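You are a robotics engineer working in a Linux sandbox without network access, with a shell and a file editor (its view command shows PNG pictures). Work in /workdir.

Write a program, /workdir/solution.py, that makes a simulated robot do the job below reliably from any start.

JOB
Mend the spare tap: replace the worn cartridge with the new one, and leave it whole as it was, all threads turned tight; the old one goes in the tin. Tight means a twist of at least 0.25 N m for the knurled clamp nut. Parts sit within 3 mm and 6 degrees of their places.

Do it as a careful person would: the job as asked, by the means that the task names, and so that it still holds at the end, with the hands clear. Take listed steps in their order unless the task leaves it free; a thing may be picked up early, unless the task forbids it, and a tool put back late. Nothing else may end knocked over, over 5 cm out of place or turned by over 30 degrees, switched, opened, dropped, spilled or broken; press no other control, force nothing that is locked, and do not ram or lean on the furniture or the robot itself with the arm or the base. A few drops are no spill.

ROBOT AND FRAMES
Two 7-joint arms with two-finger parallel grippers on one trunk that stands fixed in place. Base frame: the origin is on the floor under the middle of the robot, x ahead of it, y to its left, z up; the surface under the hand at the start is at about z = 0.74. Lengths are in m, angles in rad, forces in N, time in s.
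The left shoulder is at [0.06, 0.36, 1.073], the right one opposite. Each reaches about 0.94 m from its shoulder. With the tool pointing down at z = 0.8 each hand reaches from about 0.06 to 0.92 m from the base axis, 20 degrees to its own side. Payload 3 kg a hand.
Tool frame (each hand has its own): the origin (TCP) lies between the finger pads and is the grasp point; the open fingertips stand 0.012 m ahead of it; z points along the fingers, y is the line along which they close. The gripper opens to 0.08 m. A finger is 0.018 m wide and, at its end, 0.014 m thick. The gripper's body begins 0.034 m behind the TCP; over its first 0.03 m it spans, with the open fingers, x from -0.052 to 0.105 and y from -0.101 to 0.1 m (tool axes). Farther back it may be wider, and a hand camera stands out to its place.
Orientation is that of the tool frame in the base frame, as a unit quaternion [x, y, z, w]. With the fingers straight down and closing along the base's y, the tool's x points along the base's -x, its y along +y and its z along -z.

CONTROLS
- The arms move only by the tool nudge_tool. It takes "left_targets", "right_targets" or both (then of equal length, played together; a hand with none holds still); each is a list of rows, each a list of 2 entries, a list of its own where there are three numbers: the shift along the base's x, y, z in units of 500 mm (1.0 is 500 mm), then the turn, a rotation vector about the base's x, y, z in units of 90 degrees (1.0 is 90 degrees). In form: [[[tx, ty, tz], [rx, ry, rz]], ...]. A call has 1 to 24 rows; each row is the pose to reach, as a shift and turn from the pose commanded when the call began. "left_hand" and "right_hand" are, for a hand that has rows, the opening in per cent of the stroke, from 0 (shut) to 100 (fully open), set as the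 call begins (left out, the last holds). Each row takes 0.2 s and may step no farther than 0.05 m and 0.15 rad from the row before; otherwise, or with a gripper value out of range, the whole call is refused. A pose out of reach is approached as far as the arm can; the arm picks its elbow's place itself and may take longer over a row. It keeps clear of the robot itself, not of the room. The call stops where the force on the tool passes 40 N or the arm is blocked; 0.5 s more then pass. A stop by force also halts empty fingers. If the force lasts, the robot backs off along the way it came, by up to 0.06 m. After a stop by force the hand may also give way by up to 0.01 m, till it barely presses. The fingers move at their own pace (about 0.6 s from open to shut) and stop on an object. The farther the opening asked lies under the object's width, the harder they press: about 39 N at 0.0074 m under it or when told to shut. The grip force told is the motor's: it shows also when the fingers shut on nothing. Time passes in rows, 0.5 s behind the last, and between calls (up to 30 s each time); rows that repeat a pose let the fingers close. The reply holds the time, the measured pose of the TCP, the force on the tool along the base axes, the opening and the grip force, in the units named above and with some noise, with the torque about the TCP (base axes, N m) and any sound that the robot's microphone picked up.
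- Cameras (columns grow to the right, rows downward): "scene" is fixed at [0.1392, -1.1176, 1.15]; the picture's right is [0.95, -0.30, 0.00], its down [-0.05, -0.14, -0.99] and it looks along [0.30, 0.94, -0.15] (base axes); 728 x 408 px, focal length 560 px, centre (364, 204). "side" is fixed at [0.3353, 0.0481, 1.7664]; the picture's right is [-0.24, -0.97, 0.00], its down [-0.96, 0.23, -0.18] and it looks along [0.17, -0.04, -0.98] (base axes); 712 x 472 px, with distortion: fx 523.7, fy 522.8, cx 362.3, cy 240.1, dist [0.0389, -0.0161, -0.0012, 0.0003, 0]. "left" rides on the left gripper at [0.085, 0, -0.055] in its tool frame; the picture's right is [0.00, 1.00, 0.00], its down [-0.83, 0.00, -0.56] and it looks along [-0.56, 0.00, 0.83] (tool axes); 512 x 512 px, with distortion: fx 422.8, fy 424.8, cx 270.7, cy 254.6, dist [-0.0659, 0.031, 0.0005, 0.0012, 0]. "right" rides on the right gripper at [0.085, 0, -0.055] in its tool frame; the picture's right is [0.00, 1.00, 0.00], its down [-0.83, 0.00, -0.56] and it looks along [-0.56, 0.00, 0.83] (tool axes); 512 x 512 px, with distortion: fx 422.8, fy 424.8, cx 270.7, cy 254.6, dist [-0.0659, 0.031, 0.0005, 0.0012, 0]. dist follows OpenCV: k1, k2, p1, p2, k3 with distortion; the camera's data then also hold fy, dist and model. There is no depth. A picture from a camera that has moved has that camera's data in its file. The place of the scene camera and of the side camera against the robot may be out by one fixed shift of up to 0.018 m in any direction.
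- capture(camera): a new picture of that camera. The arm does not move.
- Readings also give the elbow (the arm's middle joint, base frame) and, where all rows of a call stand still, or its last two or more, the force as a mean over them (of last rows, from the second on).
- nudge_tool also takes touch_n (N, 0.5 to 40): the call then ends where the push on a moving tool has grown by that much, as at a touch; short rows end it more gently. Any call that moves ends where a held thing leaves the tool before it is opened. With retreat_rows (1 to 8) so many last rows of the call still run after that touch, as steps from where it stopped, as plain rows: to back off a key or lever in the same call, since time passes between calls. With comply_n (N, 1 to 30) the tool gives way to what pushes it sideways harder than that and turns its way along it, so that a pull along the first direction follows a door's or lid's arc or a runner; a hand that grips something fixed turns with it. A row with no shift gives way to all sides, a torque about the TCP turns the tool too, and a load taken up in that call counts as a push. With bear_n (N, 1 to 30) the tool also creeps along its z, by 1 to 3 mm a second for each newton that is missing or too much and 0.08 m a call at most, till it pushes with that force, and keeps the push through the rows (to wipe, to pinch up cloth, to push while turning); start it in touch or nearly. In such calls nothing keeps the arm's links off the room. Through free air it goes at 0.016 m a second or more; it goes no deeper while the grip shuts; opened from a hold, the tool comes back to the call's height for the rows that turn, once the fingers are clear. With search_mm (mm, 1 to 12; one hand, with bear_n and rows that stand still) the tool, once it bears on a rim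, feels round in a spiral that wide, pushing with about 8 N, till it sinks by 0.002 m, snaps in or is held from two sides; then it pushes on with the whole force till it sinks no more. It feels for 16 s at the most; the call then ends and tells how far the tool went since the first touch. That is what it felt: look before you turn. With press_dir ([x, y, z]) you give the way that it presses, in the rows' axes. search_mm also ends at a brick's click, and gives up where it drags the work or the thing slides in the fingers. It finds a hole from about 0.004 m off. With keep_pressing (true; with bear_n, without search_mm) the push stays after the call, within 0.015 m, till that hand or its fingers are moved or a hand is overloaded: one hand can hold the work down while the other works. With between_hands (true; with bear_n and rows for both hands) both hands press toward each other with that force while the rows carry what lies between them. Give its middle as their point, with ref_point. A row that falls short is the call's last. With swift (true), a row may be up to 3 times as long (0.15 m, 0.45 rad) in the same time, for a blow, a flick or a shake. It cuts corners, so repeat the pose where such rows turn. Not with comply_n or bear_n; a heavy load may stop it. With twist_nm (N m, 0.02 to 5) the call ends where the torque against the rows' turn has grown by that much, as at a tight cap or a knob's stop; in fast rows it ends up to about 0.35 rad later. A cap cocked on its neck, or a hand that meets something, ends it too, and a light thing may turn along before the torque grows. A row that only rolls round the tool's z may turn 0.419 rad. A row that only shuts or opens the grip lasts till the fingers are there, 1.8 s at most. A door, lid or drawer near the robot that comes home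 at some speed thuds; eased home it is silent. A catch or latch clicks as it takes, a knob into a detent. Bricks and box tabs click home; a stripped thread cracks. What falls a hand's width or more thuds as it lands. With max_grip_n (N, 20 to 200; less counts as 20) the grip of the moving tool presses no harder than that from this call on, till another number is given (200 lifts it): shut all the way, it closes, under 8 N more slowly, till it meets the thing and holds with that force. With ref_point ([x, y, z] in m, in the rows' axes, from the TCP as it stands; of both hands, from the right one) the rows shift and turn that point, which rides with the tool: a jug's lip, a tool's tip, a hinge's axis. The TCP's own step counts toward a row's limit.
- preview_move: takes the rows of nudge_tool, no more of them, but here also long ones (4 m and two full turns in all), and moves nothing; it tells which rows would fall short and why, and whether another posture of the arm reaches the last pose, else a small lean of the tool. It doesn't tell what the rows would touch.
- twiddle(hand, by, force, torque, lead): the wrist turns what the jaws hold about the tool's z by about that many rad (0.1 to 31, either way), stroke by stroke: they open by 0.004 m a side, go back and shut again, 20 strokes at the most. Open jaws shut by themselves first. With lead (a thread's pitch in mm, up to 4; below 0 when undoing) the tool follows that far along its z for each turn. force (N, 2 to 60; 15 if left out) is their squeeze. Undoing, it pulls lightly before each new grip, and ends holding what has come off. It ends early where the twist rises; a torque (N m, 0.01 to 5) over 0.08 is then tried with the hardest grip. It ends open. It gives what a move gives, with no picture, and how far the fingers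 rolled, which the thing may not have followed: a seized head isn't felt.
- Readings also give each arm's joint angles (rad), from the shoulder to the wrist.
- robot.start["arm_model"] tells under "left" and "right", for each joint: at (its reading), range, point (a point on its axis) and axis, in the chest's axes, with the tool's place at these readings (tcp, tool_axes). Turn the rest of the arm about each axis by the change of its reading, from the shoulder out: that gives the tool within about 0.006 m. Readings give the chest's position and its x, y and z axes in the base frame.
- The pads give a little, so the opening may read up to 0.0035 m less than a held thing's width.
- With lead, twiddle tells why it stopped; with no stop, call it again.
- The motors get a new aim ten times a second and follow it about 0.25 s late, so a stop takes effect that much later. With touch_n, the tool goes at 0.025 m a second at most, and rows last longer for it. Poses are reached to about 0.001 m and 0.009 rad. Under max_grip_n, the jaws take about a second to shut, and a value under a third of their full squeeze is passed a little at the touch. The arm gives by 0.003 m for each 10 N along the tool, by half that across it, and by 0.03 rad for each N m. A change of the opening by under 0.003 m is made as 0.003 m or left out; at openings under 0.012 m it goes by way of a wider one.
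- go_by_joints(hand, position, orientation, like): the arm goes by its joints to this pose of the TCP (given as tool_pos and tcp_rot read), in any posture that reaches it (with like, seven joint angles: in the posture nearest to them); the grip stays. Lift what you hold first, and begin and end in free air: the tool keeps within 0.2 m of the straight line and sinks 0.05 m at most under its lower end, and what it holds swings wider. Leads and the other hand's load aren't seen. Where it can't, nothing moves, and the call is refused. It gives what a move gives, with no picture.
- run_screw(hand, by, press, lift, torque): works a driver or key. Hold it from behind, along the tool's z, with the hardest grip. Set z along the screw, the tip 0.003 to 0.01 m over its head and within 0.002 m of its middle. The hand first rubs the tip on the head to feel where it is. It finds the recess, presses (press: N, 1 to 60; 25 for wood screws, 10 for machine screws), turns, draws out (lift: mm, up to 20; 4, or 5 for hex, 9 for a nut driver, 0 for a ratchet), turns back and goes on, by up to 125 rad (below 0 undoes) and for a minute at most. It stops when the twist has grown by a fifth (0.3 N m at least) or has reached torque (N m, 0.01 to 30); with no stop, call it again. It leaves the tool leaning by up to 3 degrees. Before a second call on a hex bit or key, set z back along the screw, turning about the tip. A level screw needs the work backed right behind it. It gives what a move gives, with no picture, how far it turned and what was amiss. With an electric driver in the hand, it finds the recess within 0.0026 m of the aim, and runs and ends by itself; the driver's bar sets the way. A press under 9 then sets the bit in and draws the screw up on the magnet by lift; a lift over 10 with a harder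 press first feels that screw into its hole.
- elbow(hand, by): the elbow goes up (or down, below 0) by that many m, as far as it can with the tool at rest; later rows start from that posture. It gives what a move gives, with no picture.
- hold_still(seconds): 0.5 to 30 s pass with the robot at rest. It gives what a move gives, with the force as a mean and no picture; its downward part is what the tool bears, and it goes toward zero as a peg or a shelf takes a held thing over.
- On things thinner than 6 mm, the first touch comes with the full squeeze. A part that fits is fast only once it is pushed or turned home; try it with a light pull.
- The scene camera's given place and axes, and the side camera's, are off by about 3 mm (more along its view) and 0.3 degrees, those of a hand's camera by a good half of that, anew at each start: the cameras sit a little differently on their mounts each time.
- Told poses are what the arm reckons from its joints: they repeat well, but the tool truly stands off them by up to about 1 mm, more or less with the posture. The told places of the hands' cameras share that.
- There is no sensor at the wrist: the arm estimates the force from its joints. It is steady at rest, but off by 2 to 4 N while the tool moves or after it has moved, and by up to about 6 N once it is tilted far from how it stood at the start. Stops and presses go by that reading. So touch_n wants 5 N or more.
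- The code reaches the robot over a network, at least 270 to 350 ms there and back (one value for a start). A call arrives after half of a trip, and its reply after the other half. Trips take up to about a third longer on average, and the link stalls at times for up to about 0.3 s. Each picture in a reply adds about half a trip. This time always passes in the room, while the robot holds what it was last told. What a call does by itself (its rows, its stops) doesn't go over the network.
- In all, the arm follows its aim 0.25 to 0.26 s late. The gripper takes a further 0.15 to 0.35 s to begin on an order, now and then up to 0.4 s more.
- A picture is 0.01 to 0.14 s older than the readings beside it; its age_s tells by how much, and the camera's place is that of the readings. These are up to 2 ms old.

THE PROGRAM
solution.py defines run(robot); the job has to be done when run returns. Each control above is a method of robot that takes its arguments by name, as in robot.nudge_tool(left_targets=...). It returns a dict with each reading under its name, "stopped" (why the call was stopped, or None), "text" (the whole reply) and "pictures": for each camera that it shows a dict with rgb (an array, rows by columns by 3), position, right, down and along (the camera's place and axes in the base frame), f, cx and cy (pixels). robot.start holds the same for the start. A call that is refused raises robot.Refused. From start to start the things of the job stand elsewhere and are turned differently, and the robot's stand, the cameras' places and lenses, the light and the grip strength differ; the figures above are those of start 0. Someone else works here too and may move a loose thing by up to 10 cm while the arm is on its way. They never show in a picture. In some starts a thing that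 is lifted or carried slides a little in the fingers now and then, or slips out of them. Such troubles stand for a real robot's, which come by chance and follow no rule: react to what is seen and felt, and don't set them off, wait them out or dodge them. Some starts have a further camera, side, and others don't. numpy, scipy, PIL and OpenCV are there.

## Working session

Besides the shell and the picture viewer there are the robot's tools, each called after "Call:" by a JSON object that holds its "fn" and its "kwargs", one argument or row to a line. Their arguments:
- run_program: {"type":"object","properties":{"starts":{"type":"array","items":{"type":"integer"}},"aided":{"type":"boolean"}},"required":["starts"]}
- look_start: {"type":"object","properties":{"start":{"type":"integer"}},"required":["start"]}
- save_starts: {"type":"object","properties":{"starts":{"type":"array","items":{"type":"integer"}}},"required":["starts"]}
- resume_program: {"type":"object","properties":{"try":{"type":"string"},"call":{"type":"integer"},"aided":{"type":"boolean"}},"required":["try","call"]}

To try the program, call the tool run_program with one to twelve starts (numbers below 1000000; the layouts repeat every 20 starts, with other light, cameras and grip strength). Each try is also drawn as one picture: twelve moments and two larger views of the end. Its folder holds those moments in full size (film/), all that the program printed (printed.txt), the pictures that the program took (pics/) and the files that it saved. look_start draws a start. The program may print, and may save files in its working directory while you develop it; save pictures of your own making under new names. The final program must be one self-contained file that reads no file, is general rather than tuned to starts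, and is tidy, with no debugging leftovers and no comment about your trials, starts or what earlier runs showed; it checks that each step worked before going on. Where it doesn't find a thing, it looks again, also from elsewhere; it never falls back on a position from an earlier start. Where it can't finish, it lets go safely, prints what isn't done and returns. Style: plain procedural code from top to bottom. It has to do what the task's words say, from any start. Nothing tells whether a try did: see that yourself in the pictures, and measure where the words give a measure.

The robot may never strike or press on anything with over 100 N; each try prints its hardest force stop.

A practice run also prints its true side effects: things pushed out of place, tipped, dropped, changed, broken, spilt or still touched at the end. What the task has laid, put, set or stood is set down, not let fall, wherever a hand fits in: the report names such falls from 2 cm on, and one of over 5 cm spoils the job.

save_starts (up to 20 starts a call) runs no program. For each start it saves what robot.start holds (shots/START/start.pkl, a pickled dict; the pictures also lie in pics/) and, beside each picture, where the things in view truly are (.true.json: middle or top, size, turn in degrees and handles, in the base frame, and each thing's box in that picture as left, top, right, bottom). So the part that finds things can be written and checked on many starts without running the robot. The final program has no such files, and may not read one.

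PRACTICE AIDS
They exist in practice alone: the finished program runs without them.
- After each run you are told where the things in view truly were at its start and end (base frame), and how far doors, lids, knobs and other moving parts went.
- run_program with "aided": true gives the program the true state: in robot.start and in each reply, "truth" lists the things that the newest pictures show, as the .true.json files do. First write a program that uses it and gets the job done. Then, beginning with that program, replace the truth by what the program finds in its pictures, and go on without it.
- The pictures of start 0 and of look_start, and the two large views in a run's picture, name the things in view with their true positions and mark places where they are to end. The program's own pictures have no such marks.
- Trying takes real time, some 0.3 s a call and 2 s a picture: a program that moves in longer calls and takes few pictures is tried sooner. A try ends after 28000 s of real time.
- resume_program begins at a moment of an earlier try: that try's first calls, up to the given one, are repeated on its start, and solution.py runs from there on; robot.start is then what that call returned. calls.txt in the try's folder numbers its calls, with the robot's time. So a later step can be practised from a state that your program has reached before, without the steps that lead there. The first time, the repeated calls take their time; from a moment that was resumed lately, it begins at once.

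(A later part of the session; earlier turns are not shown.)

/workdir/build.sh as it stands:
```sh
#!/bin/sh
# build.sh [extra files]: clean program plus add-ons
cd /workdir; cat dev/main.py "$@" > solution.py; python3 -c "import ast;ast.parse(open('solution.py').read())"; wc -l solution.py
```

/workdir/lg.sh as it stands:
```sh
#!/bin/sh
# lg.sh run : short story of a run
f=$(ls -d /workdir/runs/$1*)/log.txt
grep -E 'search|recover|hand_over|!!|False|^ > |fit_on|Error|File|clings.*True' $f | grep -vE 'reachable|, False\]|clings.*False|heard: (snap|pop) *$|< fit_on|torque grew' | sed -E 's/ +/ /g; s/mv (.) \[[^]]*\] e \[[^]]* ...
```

```bash
cd /workdir && sed -n 1010,1508p dev/main.py
```

```text
                    gap = np.minimum(distance(shape, part + spot - foot), room(part + spot - foot)).min()
                    cost += 20 * max(0, 0.05 - gap)
                options.append((cost + awkward + repeats(tool_pose(state), tried), hand, state))
    options = ranked(options)
    handy = (option for option in options[:200] if held['pinched'] and easy_to_grip(name, tool_pose(option[2]) @ held['grip']))
    option = first_reachable(chain(handy, options), 0.02)
    return option and option[2]


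# ---------------------------------------------------------------- handling

def close_on(hand, name, width, pinched=False):
    """Shut the fingers; whether they met something of the width expected, or in a pinch anything at all."""
    met = grip(hand, 0, 22 if name == 'dome' else 100)
    return met > 0.002 if pinched else abs(met - width + 0.001) < 0.003


def take_hold(hand, name, pinched=False):
    tool = measured(hand)
    HELD[hand] = dict(name=name, grip=np.linalg.inv(tool) @ WHERE.pop(name), width=reading(hand, 'grip_width'),
                      pinched=pinched, lean=np.arcsin(tool[2, 0]), away_from=None)


def make_room(name):
    """Move the nearest loose part that is in the way of gripping this one."""
    centre = middle(name, WHERE[name])
    gaps = {other: norm(middle(other, WHERE[other]) - centre) for other in SEAT if other != name and other not in STATE['moved']}
    for other in sorted(gaps, key=gaps.get):
        if gaps[other] < 0.14 and not on_tap(other) and easy_to_grip(other, WHERE[other]):
            STATE['moved'].append(other)
            hand = pick_up(other)
            HELD[hand]['away_from'] = centre
            set_down(hand)
            return
    raise GiveUp(f'there is no room to grip the {LABEL[name]} where it lies')


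def reach_for(name):
    """Bring a hand to the part and shut it; returns the hand, and whether it only pinches the part."""
    tried = []
    for _ in range(7):
        plan = plan_grasp(name, tried)
        if plan is None:
            make_room(name)
            continue
        hand, goal, opening, width, pinched = plan
        hold = np.linalg.inv(WHERE[name]) @ tool_pose(goal)
        back = apply(np.linalg.inv(tool_pose(goal)), rim_points(name, WHERE[name]))[:, 2].min()
        missed = travel(hand, backed(goal, 0.026 - back), opening) or not track(name, [look(hand)])
        if not missed:
            exact = state_of(WHERE[name] @ hold, goal[5])
            if norm(exact[:3] - goal[:3]) > 0.006:
                continue
            move(hand, shifted(AIM[hand], exact[:3] - goal[:3], exact[5] - goal[5]))
            missed = lower(hand, exact) or not track(name, [look(hand)])
        if not missed:
            seen = (WHERE[name] @ hold)[:3, 3]
            missed = norm(seen - exact[:3]) > 0.004
        if not missed:
            creep(hand, seen, 0.0008)
            if close_on(hand, name, width, pinched):
                return hand, pinched
            grip(hand, opening)
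        move(hand, backed(AIM[hand], 0.04), 0.01)
        tried.append(goal)
        search(name)
    raise GiveUp(f'the {LABEL[name]} could not be gripped')


def wind_back(hand, yaw):
    """Take a new grip on the nut, on the tap's axis and so far round from the middle of the wrist's range."""
    tap = WHERE['tap'][:3, 3]
    grip(hand, 2 * RADIUS['nut'] + 0.012)
    move(hand, np.array([*tap[:2], AIM[hand][2], 0, 0, mid_yaw(hand, tap) + yaw]), turn=0.38)
    grip(hand, 0, 200)


def turn_nut(hand, angle, turn, **limits):
    """Turn the gripped nut, following its thread; returns why the turn ended early, or None."""
    before = AIM[hand][5]
    why = move(hand, shifted(AIM[hand], UP * PITCH * angle / (2 * np.pi), angle), turn=turn, **limits)
    height = WHERE['nut'][2, 3] + PITCH * (AIM[hand][5] - before) / (2 * np.pi)
    WHERE['nut'] = WHERE['tap'] @ frame(UP * (np.clip(height - TABLE, SEAT['nut'], SEAT['nut'] + 0.0047)))
    return why


def comes_free(hand):
    """Pull lightly; whether what the hand grips comes along."""
    start, height = AIM[hand], measured(hand)[2, 3]
    move(hand, shifted(start, UP * 0.004), 0.002, rest=2)
    if measured(hand)[2, 3] > height + 0.0025:
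        WHERE['nut'] = frame(UP * (measured(hand)[2, 3] - height)) @ WHERE['nut']
        return True
    move(hand, start)
    return False


def unscrew(hand):
    for _ in range(10):
        if WHERE['nut'][2, 3] > TABLE + SEAT['nut'] + 0.003 and comes_free(hand):
            return
        wind_back(hand, -STROKE / 2)
        turn_nut(hand, STROKE, 0.38)
    raise GiveUp('the clamp nut does not come off its thread')


def pick_up(name):
    """Grip the part and draw it clear of what it sits on; returns the hand."""
    for _ in range(3):
        hand, pinched = reach_for(name)
        if name == 'nut' and on_tap(name):
            unscrew(hand)
        take_hold(hand, name, pinched)
        if not move(hand, backed(AIM[hand], 0.04), 0.005):
            look_in_hand(hand)
            return hand
        let_go(hand)
        search(name)
    raise GiveUp(f'the {LABEL[name]} is stuck')


def clings(hand, name):
    """Whether the part has gone along with one of the opened fingers."""
    view = look(hand)
    tool = view['tool']
    poses = [fit(SHAPE[name], frame(tool[:3, 1] * aside) @ WHERE[name], [view], (0.002, 0.002, 0.002, 0.02, 0.02, 0), 0.002, others(name))
             for aside in (0, PLAY / 2, -PLAY / 2)]
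    pose = max(poses, key=lambda pose: evidence(name, pose, [view]))
    return evidence(name, pose, [view]) > SURE and abs((pose - WHERE[name])[:3, 3] @ tool[:3, 1]) > 0.004


def let_go(hand, length=0.05):
    """Open the fingers and draw them back from the part."""
    held = HELD.pop(hand)
    name = held['name']
    WHERE[name] = levelled(name, measured(hand) @ held['grip'])
    for _ in range(4):
        grip(hand, release_opening(held))
        if name != 'dome' or held['pinched'] or abs(WHERE[name][2, 2]) < 0.99 or not clings(hand, name):
            break
        grip(hand, held['width'] - 0.005, 20)
    move(hand, backed(AIM[hand], length), 0.01, rest=1)


def set_down(hand):
    """Stand the held part on a free place of the bench, or put the worn cartridge in the tin."""
    name, to_tin, tried = HELD[hand]['name'], bound_for_tin(HELD[hand]), []
    for _ in range(4):
        goal = plan_set_down(hand, tried)
        if goal is None:
            raise GiveUp(f'there is no place in reach to put the {LABEL[name]}')
        blocked = travel(hand, shifted(goal, UP * (0.036 if to_tin else 0.02)))
        view, pose = look_in_hand(hand)
        if to_tin and not blocked:
            tin = WHERE['tin']
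            blocked = not track('tin', [past_load(view)]) or norm((WHERE['tin'] - tin)[:3, 3]) > 0.008
        if not blocked:
            floor = TABLE + 0.004 * to_tin
            touched = lower(hand, shifted(AIM[hand], UP * (floor - 0.005 - rim_points(name, pose)[:, 2].min())), 0.003, 7)
            pose = look_in_hand(hand)[1]
            if rim_points(name, pose)[:, 2].min() < floor + 0.004 or touched and not HELD[hand]['seen']:
                let_go(hand)
                confirm(name, hand)
                return
        move(hand, shifted(AIM[hand], UP * 0.03), 0.01)
        tried.append(goal)
        if to_tin:
            search('tin')
        else:
            for other in [other for other in LABEL if other in WHERE and WHERE[other][2, 3] < TABLE + 0.04]:
                if not track(other, orbit(hand, WHERE[other][:3, 3], 0.27, 2)):
                    search(other)
    raise GiveUp(f'the {LABEL[name]} could not be set down')


def hand_over(giver):
    """Pass the held part to the other hand, which takes it by its top; returns the hand that then holds it."""
    name, taker = HELD[giver]['name'], OTHER[giver]
    lying = frame((0.42, -0.04 * SIDE[giver], 1.04), (-SIDE[giver] * np.pi / 2, 0, 0)) @ frame(-UP * HEIGHT[name] / 2)
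    tools = [lying @ turned(spin) @ np.linalg.inv(HELD[giver]['grip']) for spin in np.radians(np.arange(0, 360, 15))]
    states = [state_of(tool, 0.0) for tool in tools]
    option = first_reachable(ranked((norm(state[3:5]) + 0.3 * abs(state[5] - SIDE[giver] * 0.8), giver, state) for state in states), 0)
    if not option or travel(giver, option[2]):
        return giver
    pose = look_in_hand(giver)[1]
    shape = placed([block(*box) for box in hand_boxes(HELD[giver]['width'])], measured(giver))
    options = []
    for spin in np.radians(spins(name)):
        hold, width = grasp(name, spin, 0)
        state = state_of(pose @ hold, 0.0)
        gap = distance(shape, apply(pose @ hold, hand_points(width))).min()
        options.append((abs(state[5] - SIDE[taker] * 0.4) - 600 * min(gap, 0.012) if gap > -0.001 else np.inf, taker, state))
    option = first_reachable(ranked(options), 0.1, alone=False)
    if not option:
        return giver
    goal = option[2]
    travel(taker, backed(goal, 0.1), opening_for(width))
    move(taker, backed(goal, 0.045), 0.02, rest=1)
    view = look(taker)
    seen = fit(SHAPE[name], pose, [view], (0.002, 0.002, 0.002, 0.02, 0.02, 0.02), 0.003, shape)
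    if lower(taker, shifted(goal, middle(name, seen) - middle(name, pose)), force=14) or not close_on(taker, name, width):
        grip(taker, opening_for(width))
        move(taker, backed(goal, 0.1), 0.02)
        return giver
    opening = opening_for(HELD.pop(giver)['width'])
    WHERE[name] = seen
    take_hold(taker, name)
    grip(giver, opening)
    move(giver, backed(AIM[giver], 0.11), 0.015)
    return taker


def hangs_well(hand):
    """Whether the held part was seen to hang straight below the hand, and deep enough in its fingers."""
    held = HELD[hand]
    aside, _, below = held['grip'][:3, 3]
    return held['seen'] and abs(pitch_in_hand(hand)) < 0.1 and abs(aside) < 0.008 and below < GRIP[held['name']] + 0.01


def fetch(name):
    """Get the part into a hand so that it hangs well; returns the hand."""
    for _ in range(7):
        hand = pick_up(name)
        if not HELD[hand]['pinched']:
            if abs(pitch_in_hand(hand)) > (1.2 if name == 'new' else 2.8):
                hand = hand_over(hand)
                travel(use(hand), IDLE[hand])
                look_in_hand(hand)
            if hangs_well(hand):
                return hand
        set_down(hand)
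    raise GiveUp(f'the {LABEL[name]} could not be stood upright')


def put_on(hand):
    """Lower the held part onto its place on the tap and let it go; false if it would not go on."""
    name = HELD[hand]['name']
    tap, held = WHERE['tap'][:3, 3], HELD[hand]
    centre, lean = mid_yaw(hand, tap), pitch_in_hand(hand)
    yaw = fitting_yaw(hand, name, held['grip']) if name in STATE['yaw'] else AIM[hand][5]
    if name != 'lever':
        yaw = np.clip(yaw, centre - 2, centre + 2)
    tool = turned(yaw, lean * (abs(lean) > 0.025)) @ DOWN
    if travel(use(hand), state_of(frame(tap + UP * ENTRY[name] - (tool @ held['grip'])[:3, 3]) @ tool, yaw)):
        return False
    seat = TABLE + SEAT[name] + 0.0045 * (name == 'nut')
    for _ in range(4):
        for _ in range(4):
            view, pose = look_in_hand(hand)
            if not held['seen'] or pose[2, 2] < np.cos(0.08):
                return False
            miss = (tap_seen([past_load(view)]) - pose)[:3, 3] * [1, 1, 0]
            twist = wrap(STATE['yaw']['lever'] - heading(pose)) * (name == 'lever')
            if norm(miss) < 0.0005 and abs(twist) < 0.02:
                break
            move(hand, shifted(AIM[hand], miss, twist), rest=1)
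        for _ in range(2):
            lower(hand, shifted(AIM[hand], UP * (seat - 0.004 - pose[2, 3])), 0.003)
            pose = look_in_hand(hand)[1]
            if pose[2, 3] < seat + 0.003:
                let_go(hand)
                WHERE[name] = frame((*tap[:2], seat), UP * heading(pose))
                return True
            move(hand, shifted(AIM[hand], -UP * 0.004), 0.002, rest=1)
            pose = measured(hand) @ held['grip']
        move(hand, shifted(AIM[hand], UP * (TABLE + ENTRY[name] + 0.002 - pose[2, 3])), 0.005, rest=1)
    return False


def cartridge_offset(views):
    """How far the new cartridge's stem stands off the tap's axis, or None if it is not seen seated there."""
    tap = tap_seen(views, ('new',))
    pose = fit(CARTRIDGE, tap @ frame(UP * SEAT['new']), views, (0.001, 0.001, 0.001, 0.002, 0.002, 0), 0.0012, others('new'))
    if evidence('new', pose, views) < SURE or abs((pose - tap)[2, 3] - SEAT['new']) > 0.0025:
        return None
    return (apply(pose, UP * 0.055) - apply(tap, UP * 0.12)) * [1, 1, 0]


def pinch_to_middle(hand, yaw):
    """Shift the loose cartridge to the middle of its bore, in the one direction in which the fingers close at this yaw."""
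    goal = np.array([*WHERE['tap'][:2, 3], TABLE + SEAT['new'] + GRIP['new'], 0, 0, yaw])
    if travel(hand, goal, 0.022):
        return
    closing, target = tool_pose(goal)[:3, 1], goal[:3]
    for attempt in range(6):
        view = look(hand)
        offset = cartridge_offset([view])
        if offset is None or abs(offset @ closing) < 0.00013:
            return
        target = target - 0.8 * offset if attempt else tap_seen([view], ('new',))[:3, 3]
        for _ in range(12):
            miss = (target - measured(hand)[:3, 3]) @ closing
            if abs(miss) < 0.0001:
                break
            move(hand, shifted(AIM[hand], 0.6 * miss * closing), rest=1)
        grip(hand, 0, 20)
        grip(hand, 0.022)


def centre_cartridge():
    """Stand the loose cartridge in the middle of its bore, where the lever will fit it; false if it is not seated there."""
    tap = WHERE['tap'][:3, 3]
    hand = nearest_hand(tap)
    for _ in range(3):
        offset = cartridge_offset(orbit(hand, tap, 0.165))
        if offset is None or norm(offset) < 0.00025:
            return offset is not None
        for side in (1, -1):
            pinch_to_middle(hand, mid_yaw(hand, tap) + side * np.pi / 4)
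    return True


def tighten(hand):
    """Twist the nut on in small steps, gripping anew where the pads slip; whether it was twice felt to bear the twist."""
    borne = 0
    for _ in range(6):
        wind_back(hand, 0)
        twists, peak = [0], 0
        while len(twists) < 14 and peak < 1.6 * TIGHT:
            turn_nut(hand, -0.035, 0.035)
            twists.append(reading(hand, 'ft_torque')[2])
            peak = max(peak, np.mean(twists[-2:]))
        grip(hand, opening_for(2 * RADIUS['nut']))
        borne += peak - reading(hand, 'ft_torque')[2] > TIGHT
        if borne == 2:
            return True
    return False


def screw_on():
    """Turn the nut down its thread till it is tight; whether it is, and seated."""
    hand = reach_for('nut')[0]
    move(hand, shifted(AIM[hand], -UP * 0.0015))
    for _ in range(9):
        wind_back(hand, STROKE / 2)
        left = WHERE['nut'][2, 3] - TABLE - SEAT['nut']
        why = turn_nut(hand, -STROKE, 0.08 if left < 0.0013 else 0.2, twist_nm=TIGHT)
        tight = ('torque grew' in str(why) or left < 0.0001) and tighten(hand)
        if tight:
            break
    grip(hand, opening_for(2 * RADIUS['nut']))
    move(hand, backed(AIM[hand], 0.045), 0.01)
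    views = orbit(hand, WHERE['tap'][:3, 3], 0.165, 3)
    tap = tap_seen(views, ('nut',))
    pose = fit(SHAPE['nut'], WHERE['nut'], views, (0.001, 0.001, 0.003, 0.03, 0.03, 0), 0.002, others('nut'))
    height = (pose - tap)[2, 3]
    WHERE['nut'] = WHERE['tap'] @ frame(UP * height)
    return tight and evidence('nut', pose, views) > SURE and height < SEAT['nut'] + 0.0015


def clamp():
    """Tighten the nut on a cartridge that stands in the middle."""
    tap = WHERE['tap'][:3, 3]
    for attempt in range(4):
        if not screw_on():
            return False
        offset = cartridge_offset(orbit(nearest_hand(tap), tap, 0.165))
        if attempt == 3 or offset is not None and norm(offset) < 0.0004:
            break
        hand = reach_for('nut')[0]
        wind_back(hand, -STROKE / 2)
        turn_nut(hand, STROKE / 2, 0.2)
        grip(hand, opening_for(2 * RADIUS['nut']))
        centre_cartridge()
    return True


def press_home(name):
    """Push the dome or the lever down with the fingertips till it snaps; whether it did and sits as it should."""
    tap = WHERE['tap'][:3, 3]
    hand, top = use(nearest_hand(tap)), TABLE + SEAT[name] + HEIGHT[name] + 0.012
    above = np.array([*tap[:2], top + 0.02, 0, 0, heading(WHERE['tap'])])
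    above[5] = np.clip(above[5], mid_yaw(hand, tap) - 2, mid_yaw(hand, tap) + 2)
    travel(hand, above, 0.012 if name == 'lever' else 0.028)
    for _ in range(2):
        lower(hand, altered(AIM[hand], z=top - 0.011), 0.0015, 28)
        move(hand, altered(AIM[hand], z=top + 0.02), 0.005, rest=1)
        if STATE['snapped']:
            break
    grip(hand, 0.08)
    views = orbit(hand, tap, 0.19, 3)
    pose = fit(SHAPE[name], WHERE[name], views, (0.001, 0.001, 0.002, 0.05, 0.05, 0.1 * (name == 'lever')), 0.002, others(name))
    if evidence(name, pose, views) < SURE:
        search(name)
        return False
    WHERE[name] = levelled(name, pose)
    twist = wrap(heading(pose) - STATE['yaw']['lever']) * (name == 'lever')
    return STATE['snapped'] and pose[2, 3] < TABLE + SEAT[name] + 0.002 and pose[2, 2] > np.cos(0.045) and abs(twist) < 0.06


# ---------------------------------------------------------------- the job

def out_of_the_way(name):
    points = rim_points(name, WHERE[name])
    low = points[:, 2].min() < TABLE + 0.008
    if name == 'worn':
        return low and in_tin(middle(name, WHERE[name]))
    return low and distance(others(name), points).min() > 0.005 and not in_tin(points).any()


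def wholly_in_tin(name):
    return out_of_the_way(name) and in_tin(rim_points(name, WHERE[name])).mean() > 0.9


def lay_aside(name, done=out_of_the_way):
    """Take the part off the tap and put it on the bench, or the worn cartridge in the tin."""
    for _ in range(8):
        if done(name):
            return
        try:
            set_down(pick_up(name))
        except Dropped as lost:
            recover(*lost.args)
    raise GiveUp(f'the {LABEL[name]} could not be put aside')


def fit_on(name):
    """Put the part on the tap and make it fast."""
    fasten = {'new': centre_cartridge, 'nut': clamp}.get(name, lambda: press_home(name))
    ready = False
    for _ in range(8):
        try:
            if not ready:
                hand = fetch(name)
                STATE['snapped'] = False
                if not put_on(hand):
                    set_down(hand)
                    continue
            if fasten():
                return
            ready = False
            search(name)
        except Dropped as lost:
            recover(*lost.args)
            ready = name != 'lever' and on_tap(name)
    raise GiveUp(f'the {LABEL[name]} could not be made fast')


def check_tin(name):
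    """See that the worn cartridge is still in the tin, and put it back if not."""
    place = WHERE['tin'][:3, 3]
    views = orbit(nearest_hand(place), place, 0.22, 3)
    for thing in ('tin', name):
        if not track(thing, views):
            search(thing)
    lay_aside(name, wholly_in_tin)


def recover(name):
    """After a part has slipped from the fingers: lift the hands clear and find it."""
    print(f'The {LABEL[name]} slipped from the fingers.')
    for hand in SIDE:
        if norm(AIM[hand][3:5]) > 1 and AIM[hand][2] > TABLE + 0.25:
            move(hand, backed(AIM[hand], 0.1), 0.02)
    for hand in SIDE:
        if norm(AIM[hand] - IDLE[hand]) > 0.05:
            move(hand, altered(AIM[hand], z=max(AIM[hand][2], TABLE + 0.3)), 0.03)
            grip(hand, 0.08)
    search(name)


def withdraw():
    """Put down what the hands hold, and take them out of the way."""
    for hand in SIDE:
        try:
            if hand in HELD:
                set_down(hand)
        except (Dropped, GiveUp):
            if hand in HELD:
                lower(hand, altered(AIM[hand], z=TABLE))
                let_go(hand)
    for hand in sorted(SIDE, key=lambda hand: -norm(AIM[hand] - IDLE[hand])):
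        grip(hand, max(reading(hand, 'grip_width'), min(0.08, reading(hand, 'grip_width') + PLAY)))
        travel(hand, IDLE[hand])


def run(robot):
    for table in (STATE, HELD, WHERE):
        table.clear()
    STATE.update(robot=robot, reply=robot.start, snapped=False, moved=[])
    for hand in SIDE:
        AIM[hand], MOUNT[hand] = state_of(measured(hand), 0.0), np.eye(4)
    steps = [(f'take off the {LABEL[name]}', lay_aside, name) for name in ('lever', 'dome', 'nut')]
    steps += [('put the worn cartridge in the tin', lay_aside, 'worn')]
    steps += [(f'fit the {LABEL[name]}', fit_on, name) for name in ('new', 'nut', 'dome', 'lever')]
    steps += [('see that the worn cartridge is in the tin', check_tin, 'worn')]
    try:
        survey()
        while steps:
            _, action, name = steps[0]
            action(name)
            steps.pop(0)
        print('The tap is mended, and the worn cartridge is in the tin.')
    except (GiveUp, Dropped, robot.Refused) as trouble:
        print(f'Stopped: {trouble}. Not done: {", ".join(step[0] for step in steps)}.')
    try:
        withdraw()
    except (GiveUp, Dropped, robot.Refused) as trouble:
        print(f'The hands could not be taken out of the way: {trouble}.')
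```

```bash
cd /workdir && ./lg.sh 038_start61 170 90; echo; ./lg.sh 038_start67 170 90
```

```text
 > survey t=0
 > lay_aside lever t=57
 mv r F [0.9, 0.2, 2.3] Tz 0.16 w 0.0258 j7 0.602 !! heard: pop stopped in row 7 (right hand): the held thing left the tool; the commanded pose is now the measured one
 !! Dropped in pick_up: lever
 > recover lever t=86
 > search lever t=90
 < search -> None [0.3809 0.0183 0.74 ] tilt 0.0 yaw -165.8 TRUE [0.414, 0.028, 0.753] foot 0.740 tilt 0 yaw 194.0 cpu 18.0
 < recover -> None cpu 18.0
 > lay_aside dome t=128
 mv r F [0.6, 0.4, 0.9] Tz -0.19 w 0.04 j7 -0.112 !! heard: pop stopped in row 8 (right hand): the held thing left the tool; the commanded pose is now the measured one
 !! Dropped in pick_up: dome
 > recover dome t=158
 > search dome t=162
 < search -> None [ 0.5821 -0.0498 0.824 ] tilt 0.0 yaw -0.0 TRUE [0.583, -0.05, 0.843] foot 0.824 tilt 0 yaw 0.0 cpu 4.6
 < recover -> None cpu 4.6
 > lay_aside nut t=224
 > lay_aside worn t=320
 > fit_on new t=356
 mv l F [-0.9, -0.6, -1.4] Tz -0.08 w 0.0 j7 0.656 !! stopped in row 4 (left hand): the held thing left the tool; the commanded pose is now the measured one
 !! Dropped in put_on: new
 > recover new t=382
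 > search new t=385
 < search -> None [0.6565 0.0069 0.7396] tilt 0.0 yaw -0.0 TRUE [0.657, 0.008, 0.776] foot 0.740 tilt 0 yaw 220.0 cpu 3.4
 < recover -> None cpu 3.4
 mv l F [0.2, 0.6, -0.7] Tz -0.01 w 0.0 j7 0.628 !! heard: thud stopped in row 5 (left hand): the held thing left the tool; the commanded pose is now the measured one
 !! Dropped in put_on: new
 > recover new t=424
 > search new t=427
 < search -> None [0.6588 0.0308 0.7575] tilt 90.1 yaw -80.4 TRUE [0.663, 0.068, 0.758] foot 0.735 tilt 90 yaw 264.0 cpu 3.4
 < recover -> None cpu 3.4
 = look_in_hand right -> [v76, [0.6595 0.043 0.7961] tilt 90.3 yaw -79.7] seen False merit [0.21, 0.19, 0.59, 0.52] grip [21.6 0.5 10.5] pitch -75.2 TRUE [0.665, 0.078, 0
 > hand_over right t=473
 = look_in_hand right -> [v77, [ 0.4189 -0.0761 1.04 ] tilt 89.9 yaw 158.4] seen False merit [0.21, 0.19, 0.59, 0.52] grip [21.6 0.5 10.5] pitch -75.2 TRUE [0.42, -0.041,
 < hand_over -> left 
 > fit_on nut t=736
 > fit_on dome t=1929
 > fit_on lever t=1995
 > check_tin worn t=2068
 > withdraw t=2084

 > survey t=0
 > lay_aside lever t=57
 mv l F [0.5, -0.2, 1.2] Tz -0.08 w 0.0 j7 -0.361 !! stopped in row 18 (left hand): the held thing left the tool; the commanded pose is now the measured one
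 !! Dropped in set_down: lever
 > recover lever t=94
 > search lever t=98
 < search -> None [0.4768 0.1911 0.74 ] tilt 0.0 yaw -54.1 TRUE [0.456, 0.217, 0.753] foot 0.740 tilt 0 yaw -55.0 cpu 14.9
 < recover -> None cpu 14.9
 > lay_aside dome t=131
 > lay_aside nut t=173
 > lay_aside worn t=269
 > fit_on new t=304
 mv l F [-0.5, 1.9, -0.4] Tz -0.05 w 0.0 j7 -0.194 !! heard: thud stopped in row 7 (left hand): the held thing left the tool; the commanded pose is now the measured one
 !! Dropped in put_on: new
 > recover new t=328
 > search new t=331
 < search -> None [0.4766 0.1251 0.7582] tilt 91.1 yaw -31.7 TRUE [0.446, 0.144, 0.758] foot 0.734 tilt 90 yaw -35.0 cpu 3.0
 < recover -> None cpu 3.0
 > fit_on nut t=902
 > fit_on dome t=2079
 > fit_on lever t=2141
 !! Dropped in pick_up: lever
 !! Dropped in fetch: lever
 > recover lever t=2164
 mv l F [-0.6, 0.7, -2.6] Tz -0.19 w 0.0 j7 -0.445 !! stopped in row 1 (left hand): the held thing left the tool; the commanded pose is now the measured one
 > search lever t=2166
 < search -> None [0.4877 0.1942 0.74 ] tilt 0.0 yaw -28.7 TRUE [0.457, 0.209, 0.753] foot 0.740 tilt 0 yaw -29.0 cpu 11.5
 < recover -> None cpu 11.5
 > check_tin worn t=2254
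 > withdraw t=2271
```

```bash
cd /workdir && for r in 038_start61 038_start67; do echo == $r; grep -E 'cartridge_offset|> screw_on|< screw_on|> pinch_to|> centre_cart|< centre|tighten' runs/$r/log.txt | sed -E 's/ +/ /g' | cut -c1-200 | head -75; done
```

```text
== 038_start61
 > centre_cartridge t=529
 = cartridge_offset [v83, v84, v85, v86] -> [ 0.0008 -0. -0. ] merit 0.64 off [ 0.82 -0.03] lat 0.33 
 > pinch_to_middle right 2.3346 t=544
 = cartridge_offset [v87] -> [ 0.0007 -0.0007 -0. ] merit 0.62 off [ 0.7 -0.71] lat -0.01 
 > pinch_to_middle right 0.7638 t=550
 = cartridge_offset [v88] -> [ 0.001 0.0001 -0. ] merit 0.58 off [1. 0.11] lat -0.61 
 = cartridge_offset [v89] -> [ 0.0008 0.0003 -0. ] merit 0.59 off [0.77 0.3 ] lat -0.32 
 = cartridge_offset [v90] -> [ 0.0004 0.0008 -0. ] merit 0.60 off [0.4 0.76] lat 0.27 
 = cartridge_offset [v91] -> [ 0.0006 0.0005 -0. ] merit 0.60 off [0.64 0.54] lat -0.06 
 = cartridge_offset [v92, v93, v94, v95] -> [ 0.0006 0.0004 -0. ] merit 0.69 off [0.57 0.43] lat 0.63 
 > pinch_to_middle right 2.3346 t=628
 = cartridge_offset [v96] -> [ 0.0005 -0.0003 -0. ] merit 0.63 off [ 0.52 -0.34] lat -0.14 
 = cartridge_offset [v97] -> [ 0.0004 -0.0003 -0. ] merit 0.62 off [ 0.38 -0.32] lat -0.05 
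 > pinch_to_middle right 0.7638 t=641
 = cartridge_offset [v98] -> [ 0.0008 0.0003 -0. ] merit 0.60 off [0.82 0.25] lat -0.39 
 = cartridge_offset [v99] -> [ 0.0007 0.0006 -0. ] merit 0.61 off [0.73 0.59] lat -0.09 
 = cartridge_offset [v100, v101, v102, v103] -> [ 0.0004 0.0004 -0. ] merit 0.68 off [0.42 0.43] lat 0.56 
 > pinch_to_middle right 2.3346 t=680
 = cartridge_offset [v104] -> [ 0.0003 -0.0002 -0. ] merit 0.63 off [ 0.33 -0.23] lat -0.08 
 > pinch_to_middle right 0.7638 t=687
 = cartridge_offset [v105] -> [ 0.0008 0.0005 -0. ] merit 0.59 off [0.82 0.53] lat -0.19 
 = cartridge_offset [v106] -> [ 0.0004 0.0008 -0. ] merit 0.61 off [0.36 0.84] lat 0.36 
 = cartridge_offset [v107] -> [ 0.0005 0.0007 -0. ] merit 0.60 off [0.51 0.71] lat 0.15 
 = cartridge_offset [v108] -> [ 0.0007 0.0005 -0. ] merit 0.61 off [0.66 0.48] lat -0.11 
 < centre_cartridge -> True cpu 5.4
 > screw_on t=774
 > tighten right t=851
 < tighten -> True 
 < screw_on -> True cpu 1.5
 = cartridge_offset [v119, v120, v121, v122] -> [ 0.0004 0.0004 -0. ] merit 0.65 off [0.43 0.38] lat -0.18 
 > centre_cartridge t=922
 = cartridge_offset [v125, v126, v127, v128] -> [0.0005 0.0003 0. ] merit 0.65 off [0.45 0.33] lat 0.5 
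 > pinch_to_middle right 2.3346 t=935
 = cartridge_offset [v129] -> [ 0.0002 -0.0004 0. ] merit 0.53 off [ 0.2 -0.39] lat 0.12 
 > pinch_to_middle right 0.7638 t=942
 = cartridge_offset [v130] -> [ 0.0009 -0.0001 -0. ] merit 0.54 off [ 0.86 -0.09] lat -0.65 
 = cartridge_offset [v131] -> [ 0.0007 0. -0. ] merit 0.53 off [0.67 0.01] lat -0.46 
 = cartridge_offset [v132] -> [ 0.0008 0.0011 -0. ] merit 0.54 off [0.77 1.12] lat 0.28 
 = cartridge_offset [v133] -> [ 0.0007 0.0005 -0. ] merit 0.51 off [0.69 0.52] lat -0.1 
 = cartridge_offset [v134, v135, v136, v137] -> [0.0002 0.0008 0. ] merit 0.66 off [0.16 0.81] lat 0.8 
 > pinch_to_middle right 2.3346 t=1013
 = cartridge_offset [v138] -> [-0.0001 0. 0. ] merit 0.56 off [-0.09 0.04] lat 0.04 
 > pinch_to_middle right 0.7638 t=1019
 = cartridge_offset [v139] -> [ 0.0006 0.0002 -0. ] merit 0.53 off [0.59 0.17] lat -0.28 
 = cartridge_offset [v140] -> [ 0.0006 0.0008 -0. ] merit 0.53 off [0.57 0.81] lat 0.19 
 = cartridge_offset [v141] -> [ 0.0006 0.0005 -0. ] merit 0.52 off [0.56 0.52] lat -0.0 
 = cartridge_offset [v142, v143, v144, v145] -> [0. 0.0009 0. ] merit 0.66 off [0.04 0.91] lat 0.84 
 > pinch_to_middle right 2.3346 t=1074
 = cartridge_offset [v146] -> [-0.0002 0.0001 0. ] merit 0.54 off [-0.22 0.1 ] lat 0.09 
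 > pinch_to_middle right 0.7638 t=1080
 = cartridge_offset [v147] -> [ 0.0005 0.0009 -0. ] merit 0.53 off [0.51 0.88] lat 0.29 
 = cartridge_offset [v148] -> [ 0.0007 0.0003 -0. ] merit 0.51 off [0.65 0.32] lat -0.22 
 = cartridge_offset [v149] -> [ 0.0007 0.0012 -0. ] merit 0.53 off [0.69 1.2 ] lat 0.4 
 = cartridge_offset [v150] -> [ 0.0007 0.0006 -0. ] merit 0.54 off [0.7 0.55] lat -0.08 
 < centre_cartridge -> True cpu 4.6
 > screw_on t=1144
 > tighten right t=1172
 < tighten -> True 
 < screw_on -> True cpu 1.2
 = cartridge_offset [v156, v157, v158, v159] -> [ 0.0001 0.0006 -0. ] merit 0.64 off [0.15 0.62] lat -0.51 
 > centre_cartridge t=1240
 = cartridge_offset [v162, v163, v164, v165] -> [0.0002 0.0007 0. ] merit 0.63 off [0.17 0.7 ] lat 0.7 
 > pinch_to_middle right 2.3346 t=1253
 = cartridge_offset [v166] -> [-0.0002 -0. 0. ] merit 0.56 off [-0.22 -0.03] lat 0.17 
 = cartridge_offset [v167] -> [-0.0002 -0. 0. ] merit 0.58 off [-0.16 -0. ] lat 0.12 
 > pinch_to_middle right 0.7638 t=1268
 = cartridge_offset [v168] -> [ 0.0006 0.0005 -0. ] merit 0.52 off [0.62 0.51] lat -0.06 
 = cartridge_offset [v169, v170, v171, v172] -> [0.0001 0.0007 0. ] merit 0.65 off [0.11 0.71] lat 0.69 
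 > pinch_to_middle right 2.3346 t=1288
 = cartridge_offset [v173] -> [-0.0002 0.0001 0. ] merit 0.55 off [-0.18 0.05] lat 0.09 
 > pinch_to_middle right 0.7638 t=1294
 = cartridge_offset [v174] -> [ 0.0006 0.0001 -0. ] merit 0.52 off [0.55 0.11] lat -0.31 
 = cartridge_offset [v175] -> [ 0.0007 0.0011 -0. ] merit 0.53 off [0.69 1.09] lat 0.31 
 = cartridge_offset [v176] -> [ 0.0005 0.0012 -0. ] merit 0.53 off [0.55 1.23] lat 0.5 
 = cartridge_offset [v177] -> [ 0.0009 0.0007 -0. ] merit 0.52 off [0.88 0.7 ] lat -0.1 
== 038_start67
 > centre_cartridge t=465
 = cartridge_offset [v72, v73, v74, v75] -> [ 0.0005 -0.0001 -0. ] merit 0.64 off [ 0.49 -0.08] lat -0.14 
 > pinch_to_middle left -0.8038 t=474
 = cartridge_offset [v76] -> [ 0.0004 -0.0001 0. ] merit 0.52 off [ 0.36 -0.14] lat 0.16 
 = cartridge_offset [v77] -> [0.0006 0.0001 0. ] merit 0.51 off [0.58 0.05] lat 0.46 
 = cartridge_offset [v78] -> [0.0006 0.0001 0. ] merit 0.52 off [0.64 0.12] lat 0.54 
 = cartridge_offset [v79] -> [0.0006 0.0002 0. ] merit 0.52 off [0.63 0.17] lat 0.57 
 = cartridge_offset [v80] -> [0.0003 0.0001 0. ] merit 0.51 off [0.34 0.06] lat 0.28 
 = cartridge_offset [v81] -> [ 0.0001 -0. 0. ] merit 0.50 off [ 0.09 -0.03] lat 0.04 
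 > pinch_to_middle left -2.3746 t=559
 = cartridge_offset [v82] -> [ 0.0001 -0. 0. ] merit 0.53 off [ 0.14 -0.05] lat 0.13 
 = cartridge_offset [v83] -> [ 0.0002 -0.0002 -0. ] merit 0.53 off [ 0.16 -0.22] lat 0.28 
 = cartridge_offset [v84] -> [ 0.0003 -0.0003 -0. ] merit 0.53 off [ 0.26 -0.3 ] lat 0.4 
 = cartridge_offset [v85] -> [-0.0002 0.0003 0. ] merit 0.53 off [-0.23 0.31] lat -0.38 
 = cartridge_offset [v86] -> [-0.0003 0.0003 0. ] merit 0.53 off [-0.28 0.3 ] lat -0.41 
 = cartridge_offset [v87] -> [-0.0002 0.0002 -0. ] merit 0.53 off [-0.23 0.16] lat -0.27 
 = cartridge_offset [v88, v89, v90, v91] -> [ 0.0005 -0.0003 -0. ] merit 0.66 off [ 0.46 -0.31] lat 0.08 
 > pinch_to_middle left -0.8038 t=666
 = cartridge_offset [v92] -> [ 0.0003 -0.0002 0. ] merit 0.49 off [ 0.27 -0.24] lat 0.03 
 > pinch_to_middle left -2.3746 t=673
 = cartridge_offset [v93] -> [ 0.0002 -0.0004 -0. ] merit 0.50 off [ 0.24 -0.38] lat 0.44 
 = cartridge_offset [v94] -> [ 0.0001 -0.0002 0. ] merit 0.53 off [ 0.14 -0.19] lat 0.23 
 = cartridge_offset [v95] -> [-0.0002 0.0002 0. ] merit 0.53 off [-0.24 0.2 ] lat -0.3 
 = cartridge_offset [v96] -> [ 0.0002 -0.0002 0. ] merit 0.53 off [ 0.22 -0.15] lat 0.27 
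 = cartridge_offset [v97] -> [ 0.0001 -0.0001 0. ] merit 0.55 off [ 0.07 -0.12] lat 0.13 
 = cartridge_offset [v98] -> [-0.0006 0.0004 -0. ] merit 0.54 off [-0.63 0.38] lat -0.71 
 = cartridge_offset [v99, v100, v101, v102] -> [ 0.0004 -0.0003 -0. ] merit 0.65 off [ 0.38 -0.29] lat 0.1 
 > pinch_to_middle left -0.8038 t=796
 = cartridge_offset [v103] -> [ 0.0001 -0.0002 0. ] merit 0.51 off [ 0.14 -0.25] lat -0.07 
 > pinch_to_middle left -2.3746 t=802
 = cartridge_offset [v104] -> [ 0.0002 -0.0003 0. ] merit 0.51 off [ 0.23 -0.31] lat 0.38 
 = cartridge_offset [v105] -> [-0.0003 0.0004 0. ] merit 0.54 off [-0.3 0.41] lat -0.5 
 = cartridge_offset [v106] -> [ 0.0001 -0.0001 0. ] merit 0.53 off [ 0.13 -0.1 ] lat 0.16 
 = cartridge_offset [v107] -> [-0.0002 0.0001 0. ] merit 0.54 off [-0.16 0.08] lat -0.17 
 = cartridge_offset [v108] -> [-0.0005 0.0003 -0. ] merit 0.53 off [-0.51 0.35] lat -0.61 
 = cartridge_offset [v109] -> [ 0.0003 -0.0002 0. ] merit 0.52 off [ 0.31 -0.2 ] lat 0.36 
 < centre_cartridge -> True cpu 8.0
 > screw_on t=946
 > tighten left t=1027
 < tighten -> True 
 < screw_on -> True cpu 1.4
 = cartridge_offset [v123, v124, v125, v126] -> [ 0.0006 -0. -0. ] merit 0.62 off [ 0.57 -0.02] lat -0.25 
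 > centre_cartridge t=1102
 = cartridge_offset [v129, v130, v131, v132] -> [0.0006 0. 0. ] merit 0.60 off [0.59 0.01] lat -0.27 
 > pinch_to_middle left -0.8038 t=1115
 = cartridge_offset [v133] -> [ 0.0005 -0.0004 0. ] merit 0.54 off [ 0.45 -0.36] lat 0.08 
 > pinch_to_middle left -2.3746 t=1122
 = cartridge_offset [v134] -> [0.0001 0. 0. ] merit 0.54 off [0.14 0.04] lat 0.07 
 = cartridge_offset [v135, v136, v137, v138] -> [0.0006 0.0001 0. ] merit 0.62 off [0.64 0.06] lat -0.34 
 > pinch_to_middle left -0.8038 t=1140
 = cartridge_offset [v139] -> [ 0.0005 -0.0003 0. ] merit 0.54 off [ 0.52 -0.31] lat 0.16 
 = cartridge_offset [v140] -> [ 0.0007 -0.0003 0. ] merit 0.52 off [ 0.75 -0.32] lat 0.31 
 = cartridge_offset [v141] -> [ 0.0006 -0.0001 0. ] merit 0.53 off [ 0.57 -0.11] lat 0.33 
 = cartridge_offset [v142] -> [ 0.0007 -0.0001 0. ] merit 0.52 off [ 0.68 -0.1 ] lat 0.42 
 = cartridge_offset [v143] -> [ 0.0003 -0.0003 0. ] merit 0.51 off [ 0.34 -0.26] lat 0.06 
 > pinch_to_middle left -2.3746 t=1209
 = cartridge_offset [v144] -> [0. 0.0005 0. ] merit 0.55 off [0.03 0.5 ] lat -0.34 
 = cartridge_offset [v145] -> [0.0001 0.0004 0. ] merit 0.56 off [0.05 0.42] lat -0.26 
 = cartridge_offset [v146] -> [0. 0.0004 0. ] merit 0.56 off [0.01 0.37] lat -0.26 
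 = cartridge_offset [v147] -> [ 0.0003 -0.0001 0. ] merit 0.56 off [ 0.32 -0.1 ] lat 0.29 
 = cartridge_offset [v148] -> [0.0004 0.0001 0. ] merit 0.55 off [0.36 0.06] lat 0.21 
 = cartridge_offset [v149] -> [0.0003 0.0001 0. ] merit 0.55 off [0.28 0.05] lat 0.15 
 = cartridge_offset [v150, v151, v152, v153] -> [ 0.0008 -0.0001 0. ] merit 0.61 off [ 0.79 -0.1 ] lat -0.25 
 > pinch_to_middle left -0.8038 t=1330
 = cartridge_offset [v154] -> [ 0.0006 -0.0005 0. ] merit 0.51 off [ 0.63 -0.53] lat 0.09 
 > pinch_to_middle left -2.3746 t=1336
 = cartridge_offset [v155] -> [ 0.0003 -0.0003 0. ] merit 0.55 off [ 0.29 -0.33] lat 0.44 
 = cartridge_offset [v156] -> [ 0.0002 -0.0002 0. ] merit 0.54 off [ 0.21 -0.24] lat 0.31 
 = cartridge_offset [v157] -> [ 0.0003 -0.0001 0. ] merit 0.55 off [ 0.27 -0.11] lat 0.27 
 = cartridge_offset [v158] -> [-0.0002 0.0004 0. ] merit 0.55 off [-0.2 0.37] lat -0.41 
 = cartridge_offset [v159] -> [0.0001 0.0001 0. ] merit 0.55 off [0.08 0.09] lat -0.01 
 < centre_cartridge -> True cpu 5.4
 > screw_on t=1393
 > tighten left t=1422
 < tighten -> True 
```

```bash
cd /workdir; cat dev/dbg.py
```

```text
# ======== debugging add-on
import pickle, time, traceback
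np.set_printoptions(suppress=True, precision=4, linewidth=200)
_N = {'lever': 'spare tap lever', 'dome': 'dome cover', 'nut': 'knurled clamp nut', 'worn': 'worn cartridge', 'new': 'new cartridge', 'tin': 'tin'}
_D = dict(n=0, truth={}, depth=0, log=open('log.txt', 'w'))
def _p(*a): print('  ' * _D['depth'], *a, file=_D['log'], flush=True)
def _pose(P): return '%s tilt %.1f yaw %.1f' % (np.round(P[:3, 3], 4), np.degrees(angle_between(UP, P[:3, 2])), np.degrees(heading(P)))
def _true(name):
    t = _D['truth'].get(_N.get(name))
    return '' if not t else 'TRUE %s foot %.3f tilt %s yaw %s' % (t['centre'], t['foot_top_z'][0], t['tilt'], t['yaw'] + 90)
def _fmt(x):
    if isinstance(x, np.ndarray): return _pose(x) if x.shape == (4, 4) else str(np.round(x, 4)) if x.size < 8 else 'arr%s' % (x.shape,)
    if isinstance(x, dict): return 'v%s' % x.get('n', '')
    if isinstance(x, (list, tuple)): return '[' + ', '.join(_fmt(y) for y in x[:6]) + (' ..%d' % len(x) if len(x) > 6 else '') + ']'
    if isinstance(x, float): return '%.4f' % x
    return str(x)
def _wrap(name, enter=True, after=None):
    f = globals()[name]
    def g(*a, **k):
        if enter: _p('>', name, *[_fmt(x) for x in a], 't=%.0f' % STATE['reply']['time_s'])
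        _D['depth'] += enter; t = time.process_time()
        try: r = f(*a, **k)
        except Exception as e:
            _p('!! %s in %s: %s' % (type(e).__name__, name, e)); raise
        finally: _D['depth'] -= enter
        _p('<' if enter else '=', name, *([] if enter else [_fmt(x) for x in a[:1]]), '->', _fmt(r), after(a, r) if after else '', 'cpu %.1f' % (time.process_time() - t) if time.process_time() - t > 1 else '')
        return r
    globals()[name] = g
_move = move
def move(hand, goal, *a, **k):
    try: return _move(hand, goal, *a, **k)
    finally:
        r = STATE['reply']; e = state_of(measured(hand), AIM[hand][5]) - AIM[hand]
        extra = [l for l in r['text'].split('\n') if not l.startswith(('left_', 'right_', 'time_s', 'chest', 'stops so far')) and 'joints allow' not in l and 'as was asked' not in l]
        _p('mv', hand[0], np.round(AIM[hand], 4), 'e', np.round(e[:3] * 1000, 1), np.round(np.degrees(e[3:]), 1), 'F', r[hand + '_force'], 'Tz', r[hand + '_ft_torque'][2], 'w', r[hand + '_grip_width'], 'j7', r[hand + '_joint angles'][6], *(['!!'] + [x[:110] for x in extra] if extra else []))
def look(hand):
    r = STATE['robot'].capture(camera=hand); pic = r['pictures'][hand]
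    for t in r.get('truth', []): _D['truth'][t['name']] = t
    _D['n'] += 1
    v = make_view(pic, hand, measured(hand), reading(hand, 'grip_width')); v['n'] = _D['n']
    pickle.dump(dict(pic=dict(pic, rgb=None), png=cv2.imencode('.png', pic['rgb'])[1], truth=r.get('truth', []), hand=hand, tool=measured(hand), w=reading(hand, 'grip_width'),
                     WHERE=WHERE, HELD=HELD, MOUNT=MOUNT, AIM=AIM, t=STATE['reply']['time_s'], extra={k: STATE[k] for k in STATE if k not in ('robot', 'reply', 'map')}), open('v%03d.pkl' % _D['n'], 'wb'))
    return v
_merit = evidence
def evidence(name, pose, views):
    _D['merit'] = m = _merit(name, pose, views); _D['merits'] = _D.get('merits', [])[-3:] + [round(float(m), 2)]
    return m
_map = map_bench
def map_bench(views):
    _map(views); pickle.dump(STATE['map'], open('map.pkl', 'wb'))
    for h in SIDE: _p('MOUNT', h, np.round(MOUNT[h][:3, 3] * 1000, 1), np.round(np.degrees(Rot.from_matrix(MOUNT[h][:3, :3]).as_rotvec()), 2))
    for n in WHERE: _p(n, _pose(WHERE[n]), _true(n))
for _n in 'survey lay_aside check_tin fit_on recover pick_up reach_for unscrew set_down hand_over fetch put_on centre_cartridge pinch_to_middle tighten screw_on clamp press_home withdraw let_go'.split(): _wrap(_n)
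_wrap('search', after=lambda a, r: '%s %s' % (_pose(WHERE[a[0]]), _true(a[0])))
_wrap('track', False, lambda a, r: 'v%d merit %.2f %s %s' % (_D['n'], _D['merit'], _pose(WHERE[a[0]]), _true(a[0])))
_wrap('look_in_hand', False, lambda a, r: 'seen %s merit %s grip %s pitch %.1f %s' % (HELD[a[0]]['seen'], _D['merits'], np.round(HELD[a[0]]['grip'][:3, 3] * 1000, 1), np.degrees(pitch_in_hand(a[0])), _true(HELD[a[0]]['name'])))
for _n in 'best_poses plan_grasp plan_set_down tap_seen clings reachable'.split(): _wrap(_n, False)
_wrap('cartridge_offset', False, lambda a, r: 'merit %.2f off %s lat %s' % (_D['merit'], None if r is None else np.round(r[:2] * 1000, 2), None if r is None else np.round(r @ a[0][0]['tool'][:3, 1] * 1000, 2)))
_run = run
def run(robot):
    try: _run(robot)
    except Exception:
        _p(traceback.format_exc()); print(traceback.format_exc()[-900:])
```

```bash
cd /workdir && ./build.sh dev/dbg.py && df -h /workdir | tail -1
```

```text
1573 solution.py
/dev/vda        252G  9.5G   72G  12% /
```

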